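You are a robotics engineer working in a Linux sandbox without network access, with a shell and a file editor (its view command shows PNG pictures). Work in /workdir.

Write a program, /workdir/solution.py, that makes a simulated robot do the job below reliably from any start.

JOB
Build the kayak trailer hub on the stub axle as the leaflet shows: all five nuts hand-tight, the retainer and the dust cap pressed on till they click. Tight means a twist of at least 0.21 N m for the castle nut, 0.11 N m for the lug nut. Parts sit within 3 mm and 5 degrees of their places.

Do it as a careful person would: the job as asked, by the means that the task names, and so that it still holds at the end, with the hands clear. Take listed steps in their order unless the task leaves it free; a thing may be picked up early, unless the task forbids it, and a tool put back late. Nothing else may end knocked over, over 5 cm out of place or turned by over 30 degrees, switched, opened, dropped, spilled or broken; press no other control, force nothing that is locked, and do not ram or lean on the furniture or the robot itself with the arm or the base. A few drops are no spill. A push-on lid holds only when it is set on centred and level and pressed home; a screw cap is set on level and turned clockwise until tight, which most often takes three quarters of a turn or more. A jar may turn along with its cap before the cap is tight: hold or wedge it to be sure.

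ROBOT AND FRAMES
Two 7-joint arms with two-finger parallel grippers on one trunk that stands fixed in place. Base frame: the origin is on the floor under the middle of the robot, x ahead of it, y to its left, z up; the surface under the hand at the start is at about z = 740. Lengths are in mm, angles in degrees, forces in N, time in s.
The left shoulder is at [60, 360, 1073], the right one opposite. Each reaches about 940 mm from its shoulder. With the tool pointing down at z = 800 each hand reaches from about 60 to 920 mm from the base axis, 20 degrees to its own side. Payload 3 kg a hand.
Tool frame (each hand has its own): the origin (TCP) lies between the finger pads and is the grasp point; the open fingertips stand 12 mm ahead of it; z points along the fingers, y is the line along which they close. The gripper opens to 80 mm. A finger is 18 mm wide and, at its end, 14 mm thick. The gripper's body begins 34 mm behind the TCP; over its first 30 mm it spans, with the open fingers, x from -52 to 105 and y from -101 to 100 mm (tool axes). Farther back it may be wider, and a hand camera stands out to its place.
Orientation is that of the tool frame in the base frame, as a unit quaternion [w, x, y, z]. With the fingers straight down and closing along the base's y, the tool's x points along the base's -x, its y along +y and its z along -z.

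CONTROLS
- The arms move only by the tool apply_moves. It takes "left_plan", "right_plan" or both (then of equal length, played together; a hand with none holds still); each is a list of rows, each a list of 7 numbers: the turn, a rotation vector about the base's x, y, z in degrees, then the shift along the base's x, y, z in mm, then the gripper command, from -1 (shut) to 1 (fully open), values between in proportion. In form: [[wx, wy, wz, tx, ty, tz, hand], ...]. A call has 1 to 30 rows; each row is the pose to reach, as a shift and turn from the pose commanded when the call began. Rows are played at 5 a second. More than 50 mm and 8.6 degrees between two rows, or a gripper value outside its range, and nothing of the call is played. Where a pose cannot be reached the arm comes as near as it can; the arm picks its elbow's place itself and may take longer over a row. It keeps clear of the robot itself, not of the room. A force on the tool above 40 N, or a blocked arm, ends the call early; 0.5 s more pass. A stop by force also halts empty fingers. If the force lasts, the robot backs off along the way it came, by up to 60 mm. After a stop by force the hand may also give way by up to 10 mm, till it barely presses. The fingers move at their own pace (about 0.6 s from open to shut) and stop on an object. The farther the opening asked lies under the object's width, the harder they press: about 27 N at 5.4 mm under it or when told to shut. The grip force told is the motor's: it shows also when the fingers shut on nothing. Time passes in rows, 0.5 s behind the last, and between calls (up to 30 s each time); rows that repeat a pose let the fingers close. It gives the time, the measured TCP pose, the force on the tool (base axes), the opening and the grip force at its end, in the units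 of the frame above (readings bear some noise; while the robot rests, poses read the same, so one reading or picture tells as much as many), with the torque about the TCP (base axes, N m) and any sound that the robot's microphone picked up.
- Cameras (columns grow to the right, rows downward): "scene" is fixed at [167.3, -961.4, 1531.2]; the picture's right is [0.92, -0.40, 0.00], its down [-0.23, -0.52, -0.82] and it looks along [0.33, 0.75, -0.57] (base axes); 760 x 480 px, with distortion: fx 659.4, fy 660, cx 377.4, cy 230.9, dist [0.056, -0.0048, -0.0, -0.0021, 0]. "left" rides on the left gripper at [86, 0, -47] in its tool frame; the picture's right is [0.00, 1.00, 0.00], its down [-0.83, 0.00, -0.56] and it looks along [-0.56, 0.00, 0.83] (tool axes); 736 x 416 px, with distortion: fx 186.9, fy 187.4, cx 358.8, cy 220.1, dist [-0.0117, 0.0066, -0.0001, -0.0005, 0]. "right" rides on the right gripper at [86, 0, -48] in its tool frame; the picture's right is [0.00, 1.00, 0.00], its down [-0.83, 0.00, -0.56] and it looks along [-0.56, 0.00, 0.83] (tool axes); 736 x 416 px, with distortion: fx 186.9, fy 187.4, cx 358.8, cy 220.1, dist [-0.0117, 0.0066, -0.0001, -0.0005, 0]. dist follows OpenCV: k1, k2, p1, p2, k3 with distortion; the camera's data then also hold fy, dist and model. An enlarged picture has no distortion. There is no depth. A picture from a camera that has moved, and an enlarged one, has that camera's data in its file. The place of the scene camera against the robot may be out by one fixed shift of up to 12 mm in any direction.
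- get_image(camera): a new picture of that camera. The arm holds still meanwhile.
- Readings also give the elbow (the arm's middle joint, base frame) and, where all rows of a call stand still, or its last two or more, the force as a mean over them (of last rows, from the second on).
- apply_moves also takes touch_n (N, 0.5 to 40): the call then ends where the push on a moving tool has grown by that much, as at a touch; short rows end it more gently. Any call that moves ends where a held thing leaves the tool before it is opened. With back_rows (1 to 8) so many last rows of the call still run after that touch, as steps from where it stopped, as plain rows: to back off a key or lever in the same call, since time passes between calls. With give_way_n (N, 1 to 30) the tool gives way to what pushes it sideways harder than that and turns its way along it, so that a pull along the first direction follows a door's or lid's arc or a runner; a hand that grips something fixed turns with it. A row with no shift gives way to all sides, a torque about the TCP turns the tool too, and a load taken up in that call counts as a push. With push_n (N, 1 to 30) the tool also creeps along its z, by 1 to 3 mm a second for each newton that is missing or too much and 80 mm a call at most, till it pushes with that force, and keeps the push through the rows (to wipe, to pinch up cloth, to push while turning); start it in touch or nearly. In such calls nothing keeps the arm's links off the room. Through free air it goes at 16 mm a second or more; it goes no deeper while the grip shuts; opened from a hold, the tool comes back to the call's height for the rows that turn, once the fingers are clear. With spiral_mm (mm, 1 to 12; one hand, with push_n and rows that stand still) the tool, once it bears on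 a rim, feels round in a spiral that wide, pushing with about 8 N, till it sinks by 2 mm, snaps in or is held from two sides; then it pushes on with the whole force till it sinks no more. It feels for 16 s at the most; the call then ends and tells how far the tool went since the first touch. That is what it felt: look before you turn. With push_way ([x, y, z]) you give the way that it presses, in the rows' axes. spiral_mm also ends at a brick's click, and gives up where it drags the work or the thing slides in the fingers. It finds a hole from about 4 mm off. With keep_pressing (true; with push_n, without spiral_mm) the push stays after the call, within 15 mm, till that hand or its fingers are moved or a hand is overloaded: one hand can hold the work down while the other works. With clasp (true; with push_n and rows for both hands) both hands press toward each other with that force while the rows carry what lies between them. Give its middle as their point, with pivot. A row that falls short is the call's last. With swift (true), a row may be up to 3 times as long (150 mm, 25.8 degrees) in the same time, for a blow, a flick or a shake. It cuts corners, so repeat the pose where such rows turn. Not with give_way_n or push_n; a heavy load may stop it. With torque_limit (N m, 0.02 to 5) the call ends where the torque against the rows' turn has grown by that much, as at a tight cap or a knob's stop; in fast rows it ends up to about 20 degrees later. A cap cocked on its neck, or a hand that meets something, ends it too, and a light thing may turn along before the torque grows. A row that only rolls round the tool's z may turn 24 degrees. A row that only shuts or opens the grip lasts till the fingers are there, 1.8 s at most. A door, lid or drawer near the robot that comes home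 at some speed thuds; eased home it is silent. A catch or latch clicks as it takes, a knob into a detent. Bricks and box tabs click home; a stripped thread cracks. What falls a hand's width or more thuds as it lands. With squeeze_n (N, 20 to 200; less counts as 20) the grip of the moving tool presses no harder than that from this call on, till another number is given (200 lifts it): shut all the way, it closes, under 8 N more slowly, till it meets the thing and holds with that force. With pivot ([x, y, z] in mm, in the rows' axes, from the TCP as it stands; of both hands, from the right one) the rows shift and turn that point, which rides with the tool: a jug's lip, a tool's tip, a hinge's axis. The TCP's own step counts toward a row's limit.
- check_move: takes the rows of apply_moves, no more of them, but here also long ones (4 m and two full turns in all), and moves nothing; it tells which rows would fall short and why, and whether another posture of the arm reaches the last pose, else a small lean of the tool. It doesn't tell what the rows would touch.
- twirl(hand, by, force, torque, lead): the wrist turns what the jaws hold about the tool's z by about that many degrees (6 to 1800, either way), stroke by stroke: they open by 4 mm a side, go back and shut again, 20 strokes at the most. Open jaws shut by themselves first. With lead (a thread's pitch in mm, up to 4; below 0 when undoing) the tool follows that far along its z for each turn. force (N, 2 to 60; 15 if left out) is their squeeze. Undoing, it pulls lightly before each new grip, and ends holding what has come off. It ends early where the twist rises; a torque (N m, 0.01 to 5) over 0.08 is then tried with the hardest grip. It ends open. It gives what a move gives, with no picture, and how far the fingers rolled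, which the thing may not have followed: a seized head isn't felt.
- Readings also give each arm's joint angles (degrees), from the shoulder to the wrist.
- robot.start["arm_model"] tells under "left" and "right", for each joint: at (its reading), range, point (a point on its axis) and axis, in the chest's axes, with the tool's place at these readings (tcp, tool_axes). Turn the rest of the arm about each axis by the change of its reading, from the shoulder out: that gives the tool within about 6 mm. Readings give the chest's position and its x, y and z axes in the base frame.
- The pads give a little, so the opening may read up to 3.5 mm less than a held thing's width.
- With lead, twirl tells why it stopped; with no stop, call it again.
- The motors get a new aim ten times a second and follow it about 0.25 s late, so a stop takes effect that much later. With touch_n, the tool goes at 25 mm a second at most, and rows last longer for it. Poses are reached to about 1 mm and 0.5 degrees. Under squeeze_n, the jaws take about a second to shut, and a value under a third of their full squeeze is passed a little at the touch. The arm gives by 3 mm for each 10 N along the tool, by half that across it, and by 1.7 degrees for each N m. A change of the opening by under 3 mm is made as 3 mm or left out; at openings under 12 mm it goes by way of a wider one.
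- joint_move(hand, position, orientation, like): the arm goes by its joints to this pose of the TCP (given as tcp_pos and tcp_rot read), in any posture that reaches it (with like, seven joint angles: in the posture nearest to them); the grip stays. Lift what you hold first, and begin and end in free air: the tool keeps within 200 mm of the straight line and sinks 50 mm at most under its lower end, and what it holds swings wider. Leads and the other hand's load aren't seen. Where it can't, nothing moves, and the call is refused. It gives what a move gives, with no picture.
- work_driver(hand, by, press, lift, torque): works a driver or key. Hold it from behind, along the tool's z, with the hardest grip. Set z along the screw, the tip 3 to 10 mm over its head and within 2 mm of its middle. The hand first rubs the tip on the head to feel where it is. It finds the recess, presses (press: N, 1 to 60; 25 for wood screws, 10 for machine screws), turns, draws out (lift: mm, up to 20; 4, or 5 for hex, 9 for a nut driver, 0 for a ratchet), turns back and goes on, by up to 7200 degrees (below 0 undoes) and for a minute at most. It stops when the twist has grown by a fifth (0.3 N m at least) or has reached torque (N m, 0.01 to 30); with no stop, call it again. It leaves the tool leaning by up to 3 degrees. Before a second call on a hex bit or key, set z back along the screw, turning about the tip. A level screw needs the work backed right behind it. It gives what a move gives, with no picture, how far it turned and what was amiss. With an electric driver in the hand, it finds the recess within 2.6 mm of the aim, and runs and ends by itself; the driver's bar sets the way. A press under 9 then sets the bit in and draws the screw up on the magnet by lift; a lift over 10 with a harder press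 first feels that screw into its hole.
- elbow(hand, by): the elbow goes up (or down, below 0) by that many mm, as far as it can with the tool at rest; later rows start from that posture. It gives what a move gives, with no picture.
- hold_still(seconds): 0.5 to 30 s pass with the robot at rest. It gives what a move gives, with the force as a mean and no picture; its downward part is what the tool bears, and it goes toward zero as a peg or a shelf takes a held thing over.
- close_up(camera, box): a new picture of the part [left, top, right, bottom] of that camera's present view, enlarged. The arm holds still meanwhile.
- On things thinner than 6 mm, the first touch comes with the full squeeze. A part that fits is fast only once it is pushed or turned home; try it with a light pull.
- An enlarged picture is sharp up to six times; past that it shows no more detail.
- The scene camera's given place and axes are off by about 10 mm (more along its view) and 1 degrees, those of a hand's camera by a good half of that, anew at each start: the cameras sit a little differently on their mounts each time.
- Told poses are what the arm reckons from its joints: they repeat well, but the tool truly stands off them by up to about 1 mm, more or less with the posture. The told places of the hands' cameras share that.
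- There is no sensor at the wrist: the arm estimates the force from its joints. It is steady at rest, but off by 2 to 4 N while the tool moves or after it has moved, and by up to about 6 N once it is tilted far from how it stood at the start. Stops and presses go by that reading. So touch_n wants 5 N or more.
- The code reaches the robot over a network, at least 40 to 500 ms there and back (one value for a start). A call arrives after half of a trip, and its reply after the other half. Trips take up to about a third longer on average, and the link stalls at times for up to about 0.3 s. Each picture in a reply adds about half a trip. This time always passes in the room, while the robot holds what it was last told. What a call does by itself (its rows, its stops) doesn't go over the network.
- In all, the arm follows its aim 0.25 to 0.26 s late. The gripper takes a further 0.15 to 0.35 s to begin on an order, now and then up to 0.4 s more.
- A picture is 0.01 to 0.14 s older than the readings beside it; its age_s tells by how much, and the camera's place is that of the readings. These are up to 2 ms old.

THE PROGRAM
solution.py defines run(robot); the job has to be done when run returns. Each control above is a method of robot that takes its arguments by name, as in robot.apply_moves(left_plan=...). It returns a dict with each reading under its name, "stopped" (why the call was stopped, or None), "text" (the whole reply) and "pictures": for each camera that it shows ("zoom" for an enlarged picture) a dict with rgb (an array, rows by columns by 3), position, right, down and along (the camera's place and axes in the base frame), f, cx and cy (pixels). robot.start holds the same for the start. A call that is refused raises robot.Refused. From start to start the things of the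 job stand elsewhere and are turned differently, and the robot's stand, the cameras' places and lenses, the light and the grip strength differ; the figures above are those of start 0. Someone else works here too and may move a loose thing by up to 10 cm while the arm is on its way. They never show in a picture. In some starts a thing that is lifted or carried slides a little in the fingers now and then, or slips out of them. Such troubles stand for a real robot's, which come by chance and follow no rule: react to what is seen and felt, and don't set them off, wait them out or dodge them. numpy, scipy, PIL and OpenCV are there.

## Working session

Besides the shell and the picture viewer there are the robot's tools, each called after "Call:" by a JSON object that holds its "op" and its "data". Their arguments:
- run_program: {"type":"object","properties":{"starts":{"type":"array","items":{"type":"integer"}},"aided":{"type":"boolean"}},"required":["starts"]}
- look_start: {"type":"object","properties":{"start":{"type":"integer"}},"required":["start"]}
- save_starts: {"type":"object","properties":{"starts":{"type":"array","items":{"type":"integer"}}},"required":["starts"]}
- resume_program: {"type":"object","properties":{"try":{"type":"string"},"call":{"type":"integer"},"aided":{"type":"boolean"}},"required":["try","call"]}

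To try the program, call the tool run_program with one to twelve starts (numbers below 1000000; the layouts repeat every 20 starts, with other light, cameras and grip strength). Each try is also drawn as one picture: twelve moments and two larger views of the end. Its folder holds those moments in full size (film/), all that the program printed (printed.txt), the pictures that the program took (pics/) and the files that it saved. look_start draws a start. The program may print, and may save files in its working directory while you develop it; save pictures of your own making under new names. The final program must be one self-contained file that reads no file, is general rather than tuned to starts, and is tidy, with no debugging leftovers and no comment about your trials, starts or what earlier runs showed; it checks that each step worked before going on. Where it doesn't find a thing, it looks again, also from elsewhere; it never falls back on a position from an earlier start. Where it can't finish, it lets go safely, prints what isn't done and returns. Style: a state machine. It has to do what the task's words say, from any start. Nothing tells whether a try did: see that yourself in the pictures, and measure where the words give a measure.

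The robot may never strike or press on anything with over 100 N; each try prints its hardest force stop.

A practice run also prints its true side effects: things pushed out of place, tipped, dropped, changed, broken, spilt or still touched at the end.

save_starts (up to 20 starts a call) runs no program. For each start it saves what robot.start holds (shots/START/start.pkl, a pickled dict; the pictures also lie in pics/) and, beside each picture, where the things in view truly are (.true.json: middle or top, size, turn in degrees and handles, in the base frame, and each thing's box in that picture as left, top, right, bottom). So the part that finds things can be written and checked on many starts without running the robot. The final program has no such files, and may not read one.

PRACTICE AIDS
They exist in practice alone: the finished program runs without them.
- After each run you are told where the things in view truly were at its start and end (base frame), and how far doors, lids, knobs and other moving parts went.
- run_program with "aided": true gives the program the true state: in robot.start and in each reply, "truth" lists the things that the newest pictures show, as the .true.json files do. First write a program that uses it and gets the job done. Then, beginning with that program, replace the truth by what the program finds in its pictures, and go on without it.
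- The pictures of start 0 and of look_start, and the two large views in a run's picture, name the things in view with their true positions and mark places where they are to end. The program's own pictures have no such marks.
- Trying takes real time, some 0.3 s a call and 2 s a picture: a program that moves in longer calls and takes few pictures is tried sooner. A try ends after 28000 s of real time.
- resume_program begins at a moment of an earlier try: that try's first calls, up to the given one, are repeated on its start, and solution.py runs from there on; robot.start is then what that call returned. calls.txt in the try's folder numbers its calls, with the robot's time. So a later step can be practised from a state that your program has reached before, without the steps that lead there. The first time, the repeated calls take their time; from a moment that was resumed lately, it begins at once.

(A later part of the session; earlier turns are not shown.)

```bash
cd /workdir && cat src/h_skills.py
```

```text
# ---------------------------------------------------------------- what the arms do

VIEW_HEIGHT = 1080.0
OVER_AXLE = TABLE + 190.0
MEETING = np.array([500.0, 0.0, TABLE + 270])
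PITCH = 1.5
SQUEEZE = 5.5
TO_AND_FRO = (6, 12, 6, 0, -6, -12, -6, 0)
NUDGES = [np.zeros(3)] + [np.array([*at, 0.0]) for at in spots(1.2, 6, 0) + spots(2.2, 6, 30)]


@dataclass
class Load:
    """A part in the fingers; `held` is its frame in the tool's axes."""
    item: Item
    held: Frame
    width: float


class Bench:
    """The two arms at the table."""

    def __init__(self, robot):
        readings = {}
        self.arms = [Arm(robot, side, readings) for side in ("left", "right")]
        self.table = Table()

    # ---- getting about

    def sideways(self, y):
        """Keep a place for the hand off the wall beside the table."""
        axles = self.table.find(AXLE)
        return float(np.clip(y, axles[0].frame.pos[1] - 480, axles[0].frame.pos[1] + 480) if axles else min(y, 280))

    @staticmethod
    def safe_heights(arm, path, relief, floor, over):
        """The heights along a path that keep hand and load that far over the table, and over the things on it."""
        load = arm.load
        body = [HAND, finger_skin(load.width if load else arm.gap)]
        body = np.concatenate(body + [load.held.outward(load.item.kind.skin)] if load else body)
        swept = [frame_of(pose).outward(body) for pose in path]
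        spare = [min(relief.headroom(points, 20) - over, points[:, 2].min() - TABLE - floor) for points in swept]
        return path[:, 2] - spare

    def travel(self, arm, goal):
        """Take the hand to a pose, high over all that is on the way."""
        corners = (arm.pose, arm.station(arm.pose), arm.station(goal), goal)
        path = np.concatenate([arm.straightening(arm.pose), np.linspace(*corners[1:3], 24), arm.straightening(goal)])
        height = self.safe_heights(arm, path, self.table.relief(), 110, 22).max()
        arm.go(*(at_height(pose, max(pose[2], height)) for pose in corners), goal)
        arm.pose[:3] = arm.reading("tcp_pos")

    def carry(self, arm, goal):
        """Take a load to a pose: low, and over bare table where that can be, so that a fall would do no harm."""
        load, way = arm.load, arm.station(goal) - arm.station(arm.pose)
        relief = self.table.relief([load.item])
        from_edge = cv2.distanceTransform(self.table.top.astype(np.uint8), cv2.DIST_L2, 5) * CELL

        def route(bend):
            count = max((apart(goal, arm.pose) + 1.5 * abs(bend)) / 28, np.linalg.norm(way[3:]) / 7)
            share = np.linspace(0, 1, 3 + int(count))[:, None]
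            path = arm.station(arm.pose) + share * way
            path[:, :3] += bend * np.sin(np.pi * share) * heading(bearing_of(way) + 90)
            path = np.concatenate([arm.straightening(arm.pose), path, arm.straightening(goal)[::-1]])
            path[:, 2] = ndimage.maximum_filter1d(self.safe_heights(arm, path, relief, 22, 12), 3)
            path[[0, -1], 2] = np.maximum(path[[0, -1], 2], [arm.pose[2], goal[2]])
            return path

        def risk(pose):
            part = (frame_of(pose) @ load.held).outward(load.item.kind.skin)
            return (part[:, 2].min() - TABLE + 80 * np.isfinite(relief.headroom(part, 6))
                    + 2 * max(0.0, 90 - from_edge[cells_of(pose)]) + 10 * abs(pose[1] - self.sideways(pose[1]))
                    + 20 * min(arm.strain(pose), 30))

        arm.go(*min(map(route, (0, 50, -50, 100, -100, 150, -150)), key=lambda path: sum(map(risk, path))), goal)
        arm.pose[:3] = arm.reading("tcp_pos")

    def park(self, arm):
        place = pose_at([570, self.sideways(arm.sign * 520), VIEW_HEIGHT])
        if np.abs(arm.pose - place).max() > 30:
            with suppress(OutOfReach):
                arm.go(at_height(arm.pose, max(arm.pose[2], OVER_AXLE + 30)))
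                self.travel(arm, place)
        if arm.is_contorted() or np.abs(arm.pose - place).max() > 30:
            arm.untwist(place)

    def use(self, arm):
        """Give one arm the table."""
        for each in self.arms:
            if each is not arm or arm.is_contorted():
                self.park(each)
        return arm

    def withdraw(self, arm):
        """After a setback: take stock of the grip and lift the hand clear."""
        arm.settle()
        arm.sync()
        if arm.load and not arm.holds():
            self.table.forget(arm.load.item)
            arm.load = None
        if not arm.load:
            if arm.gap < arm.reading("finger_gap") - 2:
                arm.set_gap(min(FULL_GAP, float(arm.reading("finger_gap")) + OPENING))
            with suppress(OutOfReach):
                arm.go(at_height(arm.pose, max(arm.pose[2], OVER_AXLE)), speed=100)

    # ---- looking

    def viewpoints(self, again=False):
        """Places for the hand cameras, as (x, y, lean); `again` gives ones in between."""
        rows = ((475, 18), (595, 12), (670, 5)) if again else ((420, 20), (535, 15), (650, 10))
        axles = self.table.find(AXLE)
        middle = axles[0].frame.pos[1] if axles else 0.0
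        columns = ((1, 245, -245, middle + 430, middle - 430) if again else
                   (110, -110, max(380, middle + 290), min(-380, middle - 290)))
        return [(x, self.sideways(y), lean) for y in columns for x, lean in rows]

    def view_from(self, x, y, lean):
        arm = self.use(self.arms[int(y < 0)])
        arm.set_gap(FULL_GAP)
        camera = frame_of(pose_at([0, 0, 0], 0, lean)) @ arm.mount
        poses = [pose_at(np.array([x - back, y, VIEW_HEIGHT]) - camera.pos, 0, lean) for back in (0, 30, 60, 90)]
        self.travel(arm, next((pose for pose in poses if np.isfinite(arm.strain(pose))), poses[-1]))
        return arm

    def calibrate(self, arm):
        for x, y, lean in ((430, 240, 25), (480, 130, 20), (535, 280, 15)):
            self.view_from(x, arm.sign * y, lean)
            if arm.calibrate() > 0.22:
                return
        raise Setback(f"the {arm.side} camera does not show the fingers clearly")

    def gauge(self, arm):
        """Find the axle in an arm's own reckoning, from two sides."""
        item = self.table.find(AXLE)[0]
        axle = item.frame
        over = at_height(pose_at(axle.pos, arm.azimuth(axle.pos)), OVER_AXLE)
        if arm.strain(shifted(over, 30 * heading(over[3]))) > 1.8:
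            return
        self.use(arm)
        eyes, tips = [], []
        for side in (-1, 1):
            self.travel(arm, turned(over, 55 * side))
            view = arm.look(axle.outward(131 * UP), 22)
            match = fit(view, AXLE_TIP, [axle], (7, 7, 0), [3, 3, 0.05, 0.01, 0.01, 0.01])
            if match.score < 0.3:
                return
            eyes.append(view.camera.pos)
            tips.append(match.frame.outward(AXLE_TOP * UP))
        arm.axle = item.frame = Frame(crossing(eyes, tips) - AXLE_TOP * UP, axle.rot)

    def in_hand(self, arm):
        """See how the part lies in the fingers now."""
        load, kind = arm.load, arm.load.item.kind
        gap = float(arm.reading("finger_gap"))
        if not arm.holds():
            raise Setback(f"the {kind.name} is not in the fingers as it should be")
        view = arm.look((arm.tool() @ load.held).outward(kind.height * (0.85 if kind is HUB else 0.5) * UP),
                        1.2 * max(kind.radius, kind.height / 2) + 6)
        guesses = [view.tool @ Frame(np.zeros(3), turn("y", swing)) @ load.held for swing in (0, -10, 10)]
        if load.width != kind.width:
            guesses += [spun(guesses[0], kind.middle(guesses[0]), spin) for spin in (-30, -15, 15, 30)]
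        slack = [2, 2, 2, 3, 3, 3 if kind.period else 0.3]
        match = fit(view, kind, guesses, (3, 3, 7), slack, [(Fingers(gap), view.tool)])
        if match.score < 0.3:
            raise Setback(f"the {kind.name} is not seen in the fingers")
        load.held = view.tool.inverse() @ match.frame

    def seat_of(self, arm, item):
        """Where a part belongs, in an arm's own reckoning."""
        hubs = self.table.find(HUB, loose=False)
        seat = Frame(arm.axle.pos + item.kind.seat * UP, turn("z", (hubs[0].frame if hubs else arm.axle).yaw))
        return seat if item.stud is None else seat @ Frame(np.array([*STUDS[item.stud], 0.0]))

    def over_seat(self, arm, item):
        """The pose over a seat with the fingers between the studs or, at a stud, beside the hub's boss."""
        seat = self.seat_of(arm, item)
        pose = pose_at([*seat.pos[:2], OVER_AXLE], seat.yaw)
        if item.stud is None:
            return turned(pose, wrap(seat.yaw - arm.azimuth(pose), 90) - seat.yaw + arm.azimuth(pose))
        return arm.wound(turned(pose, bearing_of(STUDS[item.stud])), 180)

    def screens(self, *apart_from):
        return [(item.kind, item.frame) for item in self.table.items if not item.loose and item not in apart_from]

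    def sight_hub(self, arm):
        """Follow the hub, which spins freely on the axle, by its bare studs."""
        hub, lugs = self.table.find(HUB, loose=False)[0], self.table.find(LUG, loose=False)
        seat = self.seat_of(arm, hub)
        studs = Shape([stud for k, stud in enumerate(HUB.solids[1:]) if all(lug.stud != k for lug in lugs)])
        view = arm.look(seat.outward(BOSS_TOP * UP), 52)
        guesses = [spun(seat, seat.pos, spin) for spin in np.arange(-44, 45, 1.5)]
        screens = self.screens(hub) + [(Shape(HUB.solids[:1]), seat)]
        match = fit(view, studs, guesses, (1, 1, 0), [0.5, 0.5, 0.5, 0.01, 0.01, 3], screens, tries=2)
        if match.score < 0.3:
            raise Setback("the studs of the hub are not seen")
        hub.frame = Frame(seat.pos, match.frame.rot)
        return match.frame

    def inspect(self, arm, item):
        """Look at a part on its seat, if need be from two sides. Returns how far it stands above the
        seat, or None if it is not there."""
        kind, hubs = item.kind, self.table.find(HUB, loose=False)
        for side in (0, 50):
            over = self.over_seat(arm, item)
            self.travel(arm, turned(over, -side * np.sign(arm.winding(over))))
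            if hubs and kind not in (HUB, LUG, CAP):
                self.sight_hub(arm)
            seat = self.seat_of(arm, item)
            middle = Frame(seat.pos + kind.play / 2 * UP, seat.rot)
            view = arm.look(middle.outward(kind.height * (0.8 if kind is HUB else 0.5) * UP),
                            1.1 * max(kind.radius, kind.height / 2) + 6 + kind.play / 4)
            turns = ([turn("z", yaw) for yaw in np.arange(-kind.period / 2, kind.period / 2, 7.5)] if kind.period else
                     [np.eye(3)] + [turn("zyz", [-way, 8, way]) for way in range(0, 360, 60)])
            guesses = [spun(middle @ Frame(np.zeros(3), rot), arm.axle.pos, spin)
                       for spin in (range(-9, 10, 3) if kind is LUG else (0,)) for rot in turns]
            spans = (1, 1, kind.play / 2 + 2)
            match = fit(view, kind, guesses, spans, [0.5, 0.5, 3, 4, 4, 8], self.screens(item), tries=5)
            spin = wrap(bearing_of(match.frame.pos - arm.axle.pos) - bearing_of(seat.pos - arm.axle.pos))
            if match.score > 0.48 and abs(apart(match.frame.pos, arm.axle.pos) - apart(seat.pos, arm.axle.pos)) < 2.5:
                item.frame = match.frame
                if kind is LUG:
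                    hubs[0].frame = spun(hubs[0].frame, hubs[0].frame.pos, spin)
                return match.frame.pos[2] - seat.pos[2]
        return None

    # ---- handling

    def pick(self, errand):
        """Take hold of a part and lift it. Returns False if it lies otherwise than was planned for."""
        arm, item, kind = self.use(errand.arm), errand.item, errand.item.kind
        grip = item.frame.inverse() @ frame_of(errand.grasp)
        arm.set_gap(errand.width + OPENING)
        self.travel(arm, raised(errand.grasp, HOVER))
        spins = (0, -12, 12) if item.lying else (0, -15, 15, 30) if kind.period else (0,)
        guesses = [spun(item.frame, item.middle, spin) for spin in spins]
        view = arm.look(item.middle + (30 if kind is HUB else 0) * UP, 1.2 * max(kind.radius, kind.height / 2) + 14)
        match = resting_fit(view, kind, guesses, 9)
        if match.score < (0.36 if kind is LUG else 0.45):
            self.table.forget(item)
            raise Setback(f"the {kind.name} is no longer where it was")
        item.frame = match.frame
        grasp = pose_of(item.frame @ grip, errand.grasp[3])
        if abs(grasp[3] - errand.grasp[3]) > 20 or not self.table.relief([item]).grade(grasp, arm.gap):
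            return False
        top = item.frame.outward(kind.skin)[:, 2].max()
        arm.go(at_height(grasp, top + tip_drop(grasp[4]) + 4), speed=120)
        if arm.feel(grasp, 8):
            if arm.pose[2] > grasp[2] + 2.5:
                raise Setback(f"the fingers met something beside the {kind.name}")
            arm.go(raised(arm.pose, 0.6))
        arm.settle()
        held = arm.tool().inverse() @ item.frame
        held.pos[1] -= kind.middle(held)[1]
        arm.load = Load(item, held, errand.width)
        arm.set_gap(errand.width - SQUEEZE)
        if not arm.holds():
            raise Setback(f"the fingers did not close on the {kind.name}")
        arm.go(raised(arm.pose, 22), speed=80)
        self.in_hand(arm)
        return True

    def let_go(self, arm):
        arm.set_gap(arm.load.width + OPENING - 2)
        arm.load = None

    def put_down(self, arm, put):
        item = arm.load.item
        spot = item.kind.middle(frame_of(put) @ arm.load.held)
        self.carry(arm, raised(put, 25))
        self.in_hand(arm)
        put = put_pose(item.kind, arm.load.held, spot, *put[3:5])
        arm.go(raised(put, 8), speed=100)
        arm.feel(put, 6)
        item.frame, item.hemmed = laid_down(item, arm.load.held, arm.pose).frame, False
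        self.let_go(arm)
        arm.go(raised(backed_off(arm.pose, 25), 15), speed=100)

    def turn_over(self, giver):
        """Pass the load to the other hand, face to face with crossed fingers, which turns it the right way up."""
        taker = next(arm for arm in self.arms if arm is not giver)
        item, kind = giver.load.item, giver.load.item.kind
        offer, answer = (pose_at(MEETING, 0, 45 * arm.sign, -90 * arm.sign) for arm in (giver, taker))
        self.carry(giver, plumb(backed_off(offer)))
        giver.go(backed_off(offer), offer)
        part = giver.tool() @ giver.load.held
        grasp = pose_at(part.outward((kind.tips + FINGERTIP) * UP), *answer[3:])
        taker.set_gap(kind.width + OPENING + 4)
        self.travel(taker, plumb(backed_off(grasp)))
        taker.go(backed_off(grasp), backed_off(grasp, kind.height + 10))
        if taker.feel(grasp, 8):
            raise Setback(f"the {taker.side} hand met something beside the {kind.name}")
        taker.settle()
        load = Load(item, taker.tool().inverse() @ part, kind.width)
        taker.set_gap(kind.width - SQUEEZE)
        if not taker.holds(load):
            raise Setback(f"the {taker.side} fingers did not close on the {kind.name}")
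        giver.set_gap(kind.width + OPENING + 4)
        giver.load, taker.load = None, load
        for arm in (giver, taker):
            arm.go(backed_off(arm.pose), plumb(backed_off(arm.pose)))
        self.in_hand(self.use(taker))

    def carrying(self, arm, point, yaw):
        """The pose that has the held part upright with its underside at a point."""
        held = arm.load.held
        lean = float(np.degrees(np.arctan2(held.axis[0], -held.axis[2])))
        pose = pose_at(point, yaw, lean if abs(lean) > 2.5 else 0.0)
        return shifted(pose, -frame_of(pose).rot @ held.pos)

    def set_on(self, arm):
        """Set the held part on its seat, or as near to it as the fingers get, and let go."""
        item, kind = arm.load.item, arm.load.item.kind
        yaw = self.over_seat(arm, item)[3]
        if kind is HUB:
            yaw += wrap(arm.axle.yaw - (frame_of(pose_at([0, 0, 0], yaw)) @ arm.load.held).yaw, 90)
        entry = arm.axle.pos[2] + (AXLE_TOP if item.stud is None else HUB.seat + STUD_TOP)
        self.carry(arm, self.carrying(arm, [*self.seat_of(arm, item).pos[:2], entry + 35], yaw))
        seat = self.seat_of(arm, item)
        if item.stud is not None:
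            seat.pos[:2] = self.sight_hub(arm).outward(np.array([*STUDS[item.stud], 0.0]))[:2]
        self.in_hand(arm)
        above = self.carrying(arm, [*seat.pos[:2], entry + 3], yaw)
        arm.go(above, speed=100)
        arm.trim(above)
        if kind in (SEAL, INNER, OUTER, WASHER):
            self.lower_ring(arm, above)
        else:
            self.lower_to_touch(arm, above, entry + 3 - seat.pos[2])
        if not arm.holds():
            raise Setback(f"the {kind.name} has left the fingers")
        item.loose, item.frame = False, seat
        self.let_go(arm)
        arm.go(at_height(arm.pose, OVER_AXLE), speed=100)

    def lower_ring(self, arm, above):
        """Take a ring down the axle till the palm is near its tip, or the fingertips near the hub."""
        hub_on = self.table.find(HUB, loose=False)
        lowest = HUB.seat + BOSS_TOP + 0.8 + tip_drop(above[4]) if hub_on else AXLE_TOP - 29.5
        for nudge in NUDGES:
            goal = shifted(at_height(above, arm.axle.pos[2] + lowest), nudge)
            if self.work_down(arm, goal, 6):
                arm.settle()
                return arm.trim(at_height(goal, max(goal[2], arm.reading("tcp_pos")[2])))
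            arm.go(raised(arm.pose, 5), speed=60)
        raise Setback(f"the {arm.load.item.kind.name} does not go onto the axle")

    def lower_to_touch(self, arm, above, depth):
        kind = arm.load.item.kind
        for nudge in NUDGES:
            goal = shifted(raised(above, -depth - 4), nudge)
            if kind is HUB:
                self.work_down(arm, goal, 12)
            else:
                arm.feel(goal, 6)
            if arm.reading("tcp_pos")[2] < above[2] - depth + kind.play:
                return
            arm.go(raised(arm.pose, 6), speed=60)
        raise Setback(f"the {kind.name} does not go onto its seat")

    @staticmethod
    def work_down(arm, goal, force):
        """Lower the load; where it binds, twist it to and fro under a light push. Returns whether it got there."""
        reached = np.inf
        while arm.feel(goal, force):
            if arm.pose[2] > reached - 1:
                return False
            reached = arm.pose[2]
            pushed = at_height(goal, max(goal[2], reached - 2 - force / 3))
            if arm.play([turned(pushed, angle) for angle in TO_AND_FRO]):
                raise Setback(f"the {arm.side} arm was stopped on the axle")
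        return True

    # ---- fastening

    def press(self, arm, item, top, gap, force):
        """Press on a part with the fingertips till it clicks or the force is reached; twist one that only binds."""
        over = self.over_seat(arm, item)
        arm.set_gap(gap)
        start = at_height(over, item.frame.pos[2] + top + FINGERTIP + 7)
        arm.go(over, start, speed=100)
        idle, heard = arm.reading("wrist_force")[2], len(arm.sounds)
        arm.feel(raised(start, -item.kind.play - 10), 6)
        touch = arm.pose
        way = -UP - 0.2 * heading(arm.azimuth(start))
        for _ in range(20):
            missing = force - (arm.reading("wrist_force")[2] - idle)
            if missing < 1.5 or len(arm.sounds) > heard or arm.play([shifted(arm.pose, min(3, missing / 3) * way)] * 3):
                break
        if item.kind not in CLICKING:
            arm.play([turned(arm.pose, angle) for angle in TO_AND_FRO * 2])
        arm.move(touch, speed=60)
        arm.go(over, speed=100)

    def screw(self, arm, item):
        """Run a nut down stroke by stroke till it is tight."""
        kind, centre = item.kind, self.over_seat(arm, item)
        sweep, open_gap, twist = (60, 28.0, 0.3) if kind is LUG else (120, 42.0, 0.38)
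        lowest = self.seat_of(arm, item).pos[2] + kind.tips + FINGERTIP
        height = max(lowest, item.frame.pos[2] + kind.tips + FINGERTIP)
        start = turned(at_height(centre, height), sweep / 2 - (centre[3] + sweep / 2 - item.frame.yaw - 90) % 60)
        arm.set_gap(open_gap + 4)
        arm.go(at_height(start, OVER_AXLE), raised(start, kind.height + 4), speed=120)
        if arm.feel(start, 8):
            raise Setback(f"the fingers met something beside the {kind.name}")
        arm.settle()
        arm.trim(start)
        arm.set_gap(0.0)
        flats = kind.width
        for _ in range(int(((height - lowest) / PITCH + 2.5) * 360 / sweep)):
            flats = min(flats, float(arm.reading("finger_gap")))
            if not -2 < arm.reading("finger_gap") - kind.width < 3.5:
                raise Setback(f"the fingers did not close on the {kind.name}")
            height = max(lowest, height - PITCH * (arm.pose[3] - centre[3] + sweep / 2) / 360)
            end = turned(at_height(centre, height - 1.0), -sweep / 2)
            ahead = arm.rolls(arm.pose, end) if height > lowest + 1.2 else []
            if not ahead and self.tighten(arm, end, twist, flats):
                arm.set_gap(open_gap + 4)
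                arm.go(at_height(arm.pose, OVER_AXLE), speed=100)
                return
            end = end if ahead else arm.pose
            back = [end, *arm.rolls(end, turned(at_height(centre, height), end[3] - centre[3] + sweep))]
            if arm.play(ahead + back + back[-1:] * 2, [0.0] * len(ahead) + [open_gap] * len(back) + [0.0] * 2):
                raise Setback(f"the hand was stopped at the {kind.name}")
        raise Setback(f"the {kind.name} does not get tight")

    def tighten(self, arm, end, twist, flats):
        """One stroke in small steps. Returns whether the nut is tight: it holds out against the
        twist three times in a row, or it stands still and forces the jaws apart."""
        stops = 0
        while stops or arm.pose[3] > end[3] + 1:
            goal = turned(end, max(-10.0 if stops else 0.0, arm.pose[3] - end[3] - 20))
            stopped = arm.play([*np.linspace(arm.pose, goal, 4)[1:], goal], torque_limit=twist)
            if stopped and "torque" not in stopped:
                raise Setback(f"the hand was stopped at the nut: {stopped}")
            stops = stops + 1 if stopped else 0
            if stops == 3 or arm.reading("finger_gap") > flats + 0.6:
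                return True
        return False
```

```bash
cd /workdir && cat src/g_plan.py
```

```text
# ---------------------------------------------------------------- planning how a part is handled

OPENING = 12.0
HOVER = 55.0
EASY = 3.5
LEANS = (0, -10, 10, -15, -20, 20, -27, 30, -33, 45, 52)
TIP_UP_LEAN, SET_UP_LEAN = 50.0, -33.0


@dataclass
class Errand:
    """An arm, its grasp on a part and, unless the part goes straight onto the axle, where it is put down."""
    arm: Arm
    item: Item
    grasp: np.ndarray
    width: float
    cost: float
    put: np.ndarray = None


def hold_at(point, tips, ledge, yaw, lean):
    """The pose with the pads beside a point, the fingertips at a height and their corners over a ledge."""
    pose = pose_at(point, yaw, lean)
    height = max(tips + FINGERTIP * np.cos(np.radians(lean)), ledge + tip_drop(lean),
                 TABLE + 6 - (HAND @ frame_of(pose).rot[2]).min())
    return at_height(backed_off(pose, 6), height)


def onward_holds(item):
    """Holds that bring a part on: upright ones, or for a lying lug nut the one that tips it up."""
    if item.lying:
        point = item.frame.outward(20.4 * UP)
        return [(hold_at(point, TABLE + 9.3, TABLE, bearing_of(item.frame.axis), TIP_UP_LEAN), LUG_CORNERS)]
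    holds = plain_holds(item, (0,), 1.0 if item.inverted else item.kind.tips)
    return [(pose, width) for pose, width in holds if width == item.kind.width]


def plain_holds(item, leans, tips):
    """Holds from all round, as (pose, width); a nut may be taken askew, and then turns in the fingers."""
    kind, floor = item.kind, item.kind.lowest(item.frame)
    if item.lying:
        yaws = bearing_of(item.frame.axis) + np.add.outer([0, 180], [0, 45, 60, 75, 90, 105, 120, 135]).ravel()
        ways = [(yaw, float(np.ptp(item.frame.outward(kind.skin) @ heading(yaw + 90)))) for yaw in yaws]
    else:
        ways = [(item.frame.yaw + 90 + yaw, kind.width * (1.08 if kind in NUTS and yaw % kind.period else 1))
                for yaw in range(0, 360, HUB.period if kind is HUB else 15)]
    ledge = floor + HUB.tips if kind is HUB else TABLE + 0.8
    holds = [(hold_at(item.middle, floor + tips, ledge, yaw, lean), width) for yaw, width in ways for lean in leans]
    return [(pose, width) for pose, width in holds
            if pose[2] - FINGERTIP * np.cos(np.radians(pose[4])) < floor + kind.height - 1.5]


def put_pose(kind, held, spot, yaw, lean):
    """The pose that has a held part just over the table at a spot."""
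    part = frame_of(pose_at([0, 0, 0], yaw, lean)) @ held
    height = TABLE + 0.7 + max(-kind.lowest(part), tip_drop(lean))
    return pose_at([*(spot[:2] - kind.middle(part)[:2]), height], yaw, lean)


def laid_down(item, held, pose):
    """The item as it rests once it has been let go of at a pose."""
    part = Item(item.kind, frame_of(pose) @ held)
    tilt, yaw = (90, bearing_of(part.frame.axis)) if part.lying else (180 * part.inverted, part.frame.yaw)
    return Item(item.kind, item.kind.resting(part.middle, tilt, yaw))


class Planner:
    def __init__(self, bench):
        self.bench, self.table, self.arms = bench, bench.table, bench.arms

    def relief(self, without, built=False):
        """The things in the way of the hand: now or, if `built`, also the hub with its nuts on the axle."""
        axle = self.table.find(AXLE)[0].frame
        hub = Frame(axle.pos + HUB.seat * UP, axle.rot)
        more = [(HUB, hub)] + [(LUG, upright(hub.outward(np.array([*at, 0])), TABLE + LUG.seat)) for at in STUDS]
        return self.table.relief(without, more if built else ())

    def rate(self, item, holds, arms, relief, least=1):
        errands = []
        for pose, width in holds:
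            grade = relief.grade(pose, width + OPENING)
            askew = (width - LUG_CORNERS) / 8 if item.lying else width - item.kind.width
            for arm in arms if grade >= least else ():
                grasp = arm.wound(pose)
                cost = arm.strain(grasp) + 1.5 * (3 - grade) + (abs(pose[4]) / 15 if pose[4] != TIP_UP_LEAN else 0)
                if np.isfinite(cost) and relief.clears(arm.wrist_skin(grasp)):
                    errands.append(Errand(arm, item, grasp, width, cost + askew))
        return sorted(errands, key=lambda errand: errand.cost)

    def onward(self, item, relief, least=1):
        arms = self.arms if item.lying else [arm for arm in self.arms if arm.axle]
        return self.rate(item, onward_holds(item), arms, relief, least)

    def anyhow(self, item, relief, least=1):
        tips = 1.0 if item.inverted else 2.0 if item.lying or item.kind is OUTER else item.kind.tips
        return self.rate(item, plain_holds(item, LEANS, tips), self.arms, relief, least)

    def free_spots(self, item, relief):
        """Places with room round them, as (cost, place), the best first."""
        free = cv2.distanceTransform((self.table.top & (relief.heights == 0)).astype(np.uint8), cv2.DIST_L2, 5) * CELL
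        from_tall = cv2.distanceTransform((relief.heights < 45).astype(np.uint8), cv2.DIST_L2, 5) * CELL
        aside = np.abs(GROUND[..., 1] - self.table.find(AXLE)[0].frame.pos[1])
        cost = (np.maximum(0, item.kind.radius + 55 - free) / 12 + np.maximum(0, 130 - from_tall) / 30
                + np.maximum(0, aside - 380) / 20 + np.linalg.norm(GROUND - item.middle, axis=-1) / 400)
        for other in self.table.items:
            if other.hemmed and other.loose and other is not item:
                free[np.linalg.norm(GROUND - other.middle, axis=-1) < item.kind.radius + 140] = 0
        cells = np.argwhere((free > item.kind.radius + 22)[::15, ::15]) * 15
        return sorted(((cost[tuple(cell)], GROUND[tuple(cell)]) for cell in cells), key=lambda spot: spot[0])[:120]

    def put_poses(self, arm, item, held, lean, width):
        """Poses at which to put a held part down so that it can be taken on from there, the best first."""
        now, later = self.relief([item]), self.relief([item], built=True)
        options = []
        for cost, spot in self.free_spots(item, later):
            for yaw in arm.azimuth(spot) + np.arange(0, 360, 45 if item.lying else 90):
                pose = arm.wound(put_pose(item.kind, held, spot, yaw, lean))
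                options.append((cost + arm.strain(pose), pose))
        rated = []
        for cost, pose in sorted(options, key=lambda option: option[0]):
            if np.isinf(cost) or len(rated) == 25:
                break
            if now.grade(pose, width + OPENING) >= 2 and now.clears(arm.wrist_skin(pose)):
                errands = self.onward(laid_down(item, held, pose), later, 2)
                rated += [(cost + errand.cost, pose) for errand in errands[:1] if errand.cost < EASY - 0.7]
        return [pose for _, pose in sorted(rated, key=lambda option: option[0])]

    def checked(self, errands, puts_down):
        """The first of the errands that its arm can really carry out, or None."""
        for errand in errands[:10]:
            arm, item, grasp = self.bench.use(errand.arm), errand.item, errand.grasp
            high, hover = raised(grasp, 100), raised(grasp, HOVER)
            way = [arm.station(high), high, grasp, hover, arm.station(hover)]
            if not arm.can_follow(*way):
                arm.unreached.append(grasp)
                continue
            if not puts_down:
                return errand
            lean = SET_UP_LEAN if grasp[4] == TIP_UP_LEAN else grasp[4]
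            for put in self.put_poses(arm, item, frame_of(grasp).inverse() @ item.frame, lean, errand.width)[:4]:
                if arm.can_follow(*way, arm.station(raised(put, HOVER)), put, raised(put, 150)):
                    errand.put = put
                    return errand
        return None

    def shift(self, item):
        """An errand that moves a part to a free spot, or None."""
        relief = self.relief([item])
        tip_ups = self.onward(item, relief) if item.lying else []
        return (self.checked([errand for errand in tip_ups if errand.cost < EASY], True)
                or self.checked(self.anyhow(item, relief), True))

    def advance(self, item):
        """The next errand that gets a part nearer to its seat, or None."""
        if not item.lying:
            errand = self.checked(self.onward(item, self.relief([item])), False)
            if errand:
                return errand
        return self.shift(item)

    def make_way(self, item):
        """An errand that moves away a neighbour which keeps the hand from a part, or None."""
        item.hemmed = True
        for other in sorted(self.table.items, key=lambda other: apart(other.middle, item.middle)):
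            near = other.loose and other is not item and apart(other.middle, item.middle) < other.kind.radius + 130
            errand = near and self.anyhow(item, self.relief([item, other])) and self.shift(other)
            if errand:
                return errand
        return None

    def clear_round_axle(self):
        """An errand that moves away a part which the mounted hub would shut in, or None."""
        hubs = self.table.find(HUB)
        for item in self.table.items:
            near = item.loose and item not in hubs and apart(item.middle, self.table.find(AXLE)[0].middle) < 220
            if near and not self.anyhow(item, self.relief([item, *hubs], built=True), 2):
                errand = self.shift(item) or self.make_way(item)
                if errand:
                    return errand
        return None
```

```bash
cd /workdir && cat src/f_survey.py src/e_room.py
```

```text
# ---------------------------------------------------------------- finding things on the table

@dataclass
class Blob:
    place: np.ndarray
    radius: float
    redness: float
    blueness: float


class Plan:
    """A picture from above, redrawn as a map of what is bare table and what is not."""

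    def __init__(self, view):
        self.eye = view.camera.pos
        pixels = view.project(GROUND)
        fingertips = view.project(view.tool.outward(np.array([9.0, 0.0, FINGERTIP + 4])))
        self.seen = view.shows(pixels) & (pixels[..., 1] < fingertips[1])
        rgb = cv2.medianBlur(view.sample(cv2.GaussianBlur(view.rgb, (0, 0), 1), pixels), 3)
        red, green, blue = np.moveaxis(np.log(rgb + np.float32(12)), -1, 0)
        light, warmth, green_cast = (red + green + blue) / 3, red - blue, green - (red + blue) / 2
        wood = self.seen & (warmth > np.percentile(warmth[self.seen], 75) - 0.14)
        warmth_off, green_off = warmth - np.median(warmth[wood]), green_cast - np.median(green_cast[wood])
        odd = np.hypot(warmth_off / np.median(warmth[wood]), green_off / 0.3)
        plain = (self.seen & (odd < 0.45)).astype(np.float32)
        usual = ((cv2.GaussianBlur(light * plain, (0, 0), 10) + 0.01 * np.median(light[wood]))
                 / (cv2.GaussianBlur(plain, (0, 0), 10) + 0.01))
        clutter = (self.seen & ((odd > 0.5) | (np.abs(light - usual) > 0.3))).astype(np.uint8)
        clutter = ndimage.binary_fill_holes(cv2.morphologyEx(clutter, cv2.MORPH_CLOSE, disc(4)))
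        self.clutter = cv2.morphologyEx(clutter.astype(np.uint8), cv2.MORPH_OPEN, disc(4))
        self.bare = self.seen & (self.clutter == 0)
        self.redness, self.blueness = warmth_off / 2 - green_off, -warmth_off

    def slide(self, points, height):
        """Move points along the lines of sight till they are at a height."""
        return self.eye + (points - self.eye) * (self.eye[2] - height) / (self.eye[2] - points[..., 2:])

    def silhouette(self, shape, frame):
        skins = [frame.outward(solid.skin()) for solid in shape.solids]
        return np.any([footprint(self.slide(skin, GROUND[0, 0, 2])) for skin in skins], 0)

    def explain(self, shape, frame):
        self.clutter[cv2.dilate(self.silhouette(shape, frame).astype(np.uint8), disc(6)) > 0] = 0

    def blobs(self):
        """Whole, free-standing patches of clutter, the widest first; explained ones drop out."""
        depth = cv2.distanceTransform(self.clutter, cv2.DIST_L2, 5) * CELL
        around = ring(0, 1, np.linspace(0, 2 * np.pi, 36, endpoint=False))
        while depth.max() > 6:
            cell = np.unravel_index(depth.argmax(), depth.shape)
            place, radius = GROUND[cell], float(depth[cell])
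            distance = np.linalg.norm(GROUND - place, axis=-1)
            whole = self.seen[cells_of(place + (radius + 10) * around)].all()
            alone = self.clutter[cells_of(place + (1.4 * radius + 14) * around)].mean() < 0.5
            if self.clutter[cell] and whole and alone and radius < 95 and apart(place, self.eye) < 270:
                red, blue = self.redness[distance < radius], self.blueness[distance < radius]
                yield Blob(place, radius, np.percentile(red, 80), np.percentile(blue, 70))
            depth[distance < 1.4 * radius + 9] = 0


@dataclass(eq=False)
class Item:
    """A thing that has been found. `stud` is where a lug nut sits on the hub, and
    `hemmed` tells that its neighbours have kept the hand from it."""
    kind: Kind
    frame: Frame
    score: float = 1.0
    loose: bool = True
    stud: int = None
    hemmed: bool = False

    @property
    def middle(self):
        return self.kind.middle(self.frame)

    @property
    def lying(self):
        return 45 < self.frame.tilt < 135

    @property
    def inverted(self):
        return self.frame.tilt >= 135


# How things rest on the table: kind, tilt, height of the underside, height of the outline, its radius from, to.
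STANCES = ((SEAL, 0, 0, 4, 20, 36), (INNER, 0, 0, 7, 10, 36), (OUTER, 0, 0, 10, 10, 36),
           (WASHER, 0, STAND_TOP, 12, 9, 42), (WASHER, 0, 0, 3, 9, 30), (CASTLE, 0, 0, 8, 10, 26),
           (RETAINER, 0, 0, 6, 16, 32), (LUG, 90, 0, 9, 0, 24), (LUG, 0, 0, 15, 0, 24),
           (CAP, 0, 0, 17, 18, 40), (HUB, 0, 0, 70, 62, 95), (AXLE, 0, 0, 6, 42, 66))


def dome_right(view, frame):
    """A lying lug nut mirrors the table, so a fit hardly tells its ends apart; its dome's gleam and outline do."""
    def evidence(lug):
        crown = lattice((1, 3, 0), 1.0) @ turn("z", bearing_of(lug.axis)).T + lug.outward(26.5 * UP) + 8.2 * UP
        red, _, blue = view.sample(view.image, view.project(crown)[None])[0].mean(0)
        points, directions = Shape(LUG.solids[1:]).edges(lug, view.camera.pos, 0.7, [(LUG, lug)])
        if len(points) < 4:
            return 2 * blue - red
        outline = view.agreement(lug.outward(points), directions @ lug.rot.T, lattice((0.6, 0.6, 0), 0.3), 0)
        return 2 * blue - red + outline.max() * min(1.0, len(points) / 15)

    return max((frame, frame @ Frame(24 * UP, turn("x", 180))), key=evidence)


def resting_fit(view, kind, guesses, span, tries=3):
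    """The best placement of a part that rests in the way of the guesses, within a span of them."""
    match = fit(view, kind, guesses, (span, span, 0), [5, 5, 1, 0.1, 0.1, 10 if kind.period else 0.01], tries=tries)
    eye, (place, rot) = view.camera.pos, (match.frame.pos, match.frame.rot)
    match.frame = Frame(eye + (place - eye) * (eye[2] - guesses[0].pos[2]) / (eye[2] - place[2]), rot)
    if kind is LUG and 45 < match.frame.tilt < 135:
        match.frame = dome_right(view, match.frame)
    return match


def identify(view, plan, blob):
    """The thing that explains a blob best, or None."""
    found = []
    for kind, tilt, floor, crest, least, most in STANCES:
        wrong_colour = (kind is RETAINER) != (blob.blueness > 0.6) or (kind is SEAL and blob.redness < 0.15)
        if least < blob.radius <= most and not wrong_colour:
            place, span = plan.slide(blob.place, TABLE + crest), 18 if most > 40 else 12
            guesses = [kind.resting(place, tilt, yaw, TABLE + floor)
                       for yaw in np.arange(0, 360 if tilt == 90 else kind.period or 1, 15)]
            match = resting_fit(view, kind, guesses, span, tries=4)
            filled = 1 - plan.bare[plan.silhouette(kind, match.frame)].mean()
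            if match.score > (0.4 if least > 40 else 0.55) and filled > 0.7:
                found.append(Item(kind, match.frame, match.score, loose=kind is not AXLE))
    return max(found, key=lambda item: item.score, default=None)


class Table:
    """What is known of the table: the things on it, its free top and the scenery behind."""

    def __init__(self):
        self.items, self.plans = [], []
        self.top = np.zeros(GROUND.shape[:2], bool)
        self.scenery = np.zeros(GROUND.shape[:2], np.float32)

    def find(self, kind, loose=None):
        return sorted((item for item in self.items if item.kind is kind and loose in (None, item.loose)),
                      key=lambda item: -item.score)

    def forget(self, item):
        self.items = [other for other in self.items if other is not item]

    def study(self, arm):
        """Take in what a hand camera sees from high above."""
        plan = Plan(arm.look((arm.tool() @ arm.mount).outward(np.array([0.0, -76.0, 300.0])), 216))
        self.plans.append(plan)
        for item in self.items:
            if item.loose and plan.bare[plan.silhouette(item.kind, item.frame)].mean() > 0.85:
                self.forget(item)
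            elif item.kind is not STAND or self.find(WASHER):
                plan.explain(item.kind, item.frame)
        for blob in plan.blobs():
            item = identify(arm.look(blob.place, max(42, 1.6 * blob.radius)), plan, blob)
            if item and all(apart(item.middle, other.middle) > 18 for other in self.items if other.kind is not STAND):
                self.items.append(item)
                plan.explain(item.kind, item.frame)
                if item.kind is WASHER and item.frame.pos[2] > TABLE + STAND_TOP / 2:
                    self.items = [other for other in self.items if other.kind is not STAND]
                    self.items.append(Item(STAND, upright(item.middle, TABLE), loose=False))
                    plan.explain(STAND, self.items[-1].frame)

    def chart(self):
        """Map the free top, and the leaflet and what else stands behind the work, from the views so far."""
        for plan in self.plans:
            for item in self.items:
                plan.explain(item.kind, item.frame)
        clutter, bare = sum(plan.clutter for plan in self.plans), sum(plan.bare.astype(int) for plan in self.plans)
        seen = np.any([plan.seen for plan in self.plans], 0)
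        other = cv2.morphologyEx((~seen | (clutter > 0) & (clutter >= bare)).astype(np.uint8), cv2.MORPH_OPEN, disc(12))
        axle = self.find(AXLE)[0].frame.pos
        labels, _ = ndimage.label(other == 0)
        self.top = labels == labels[cells_of(axle)]
        labels, _ = ndimage.label(~self.top)
        large = ~self.top & (np.bincount(labels.ravel())[labels] * CELL ** 2 > 6000)
        x = GROUND[..., 0]
        foot = ndimage.minimum_filter1d(np.where(large & (x > axle[0] + 80), x, x.max()).min(0), 15)
        self.scenery = np.clip(2.0 * (x - foot + 4), 0, 280).astype(np.float32)

    def relief(self, without=(), more=()):
        things = [(item.kind, item.frame) for item in self.items if item not in without]
        return Relief(self.scenery, [*things, *more])


# ---------------------------------------------------------------- room for the hand

CELL = 2.0
GROUND = np.stack(np.meshgrid(np.arange(200, 960, CELL), np.arange(-720, 720, CELL), [TABLE + 4],
                              indexing="ij"), -1)[:, :, 0]


def disc(radius):
    return cv2.getStructuringElement(cv2.MORPH_ELLIPSE, (2 * round(radius / CELL) + 1,) * 2)


def cells_of(points):
    """Row and column of the map cells under points."""
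    cells = np.round((np.asarray(points)[..., :2] - GROUND[0, 0, :2]) / CELL).astype(int)
    return tuple(np.moveaxis(np.clip(cells, 0, np.array(GROUND.shape[:2]) - 1), -1, 0))


def footprint(points):
    mask = np.zeros(GROUND.shape[:2], np.uint8)
    rows, columns = cells_of(points)
    return cv2.fillConvexPoly(mask, cv2.convexHull(np.stack([columns, rows], -1).astype(np.int32)), 1) > 0


def box_skin(xs, ys, zs, step):
    """Points over the surface of a box."""
    axes = [np.linspace(a, b, int(np.ceil(abs(b - a) / step)) + 1) for a, b in (xs, ys, zs)]
    grid = np.stack(np.meshgrid(*axes, indexing="ij"), -1)
    outside = np.ones(grid.shape[:3], bool)
    outside[1:-1, 1:-1, 1:-1] = False
    return grid[outside]


HAND = np.concatenate([box_skin((-18, 18), (-96, 96), (-34, -55), 9), box_skin((-25, 25), (-103, 103), (-55, -100), 15),
                       box_skin((0, 93), (-23, 23), (-42, -55), 9), box_skin((-53, 0), (-23, 23), (-48, -55), 9),
                       box_skin((-53, 106), (-23, 23), (-56, -100), 15),
                       box_skin((-50, 50), (-50, 50), (-110, -260), 20)])
FINGER = np.concatenate([box_skin((-9, 9), (0, 14.5), (FINGERTIP, -6), 4), box_skin((-10, 10), (4, 20), (-7, -14), 5),
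                         box_skin((-10, 10), (9, 26), (-15, -33), 6)])


def finger_skin(gap):
    return np.concatenate([(FINGER + [0, gap / 2, 0]) * [1, side, 1] for side in (1, -1)])


def tip_drop(lean):
    """How far the lowest corner of a fingertip is under the TCP."""
    return FINGERTIP * np.cos(np.radians(lean)) + 9.0 * abs(np.sin(np.radians(lean)))


class Relief:
    """The heights over the table of everything that the hand has to keep clear of."""
    GRADES = ((2, 6), (6, 12), (12, 20))

    def __init__(self, scenery, things):
        self.heights = scenery.copy()
        for shape, frame in things:
            for solid in shape.solids:
                rings = frame.outward(solid.skin()).reshape(len(solid.outer), -1, 3)
                for band in map(np.concatenate, zip(rings, rings[1:])):
                    covered = footprint(band)
                    self.heights[covered] = np.maximum(self.heights[covered], band[:, 2].max() - TABLE)
        self.widened = {margin: cv2.dilate(self.heights, disc(margin)) for margin in np.unique(self.GRADES)}

    def headroom(self, points, margin):
        """The least height of some points over the things within a margin round them."""
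        tops = self.widened[margin][cells_of(points)]
        return np.min(points[:, 2] - TABLE - tops, initial=np.inf, where=tops > 0)

    def clears(self, points):
        return self.headroom(points, 12) > 5

    def grade(self, pose, gap):
        """How well the hand fits in at a pose, from 0 (not at all) to 3 (easily)."""
        tool = frame_of(pose)
        fingers, hand = tool.outward(finger_skin(gap)), tool.outward(HAND)
        if hand[:, 2].min() < TABLE + 5:
            return 0
        return sum(self.headroom(fingers, near) > 2 + near / 3 and self.headroom(hand, far) > 2 + far / 2
                   for near, far in self.GRADES)
```

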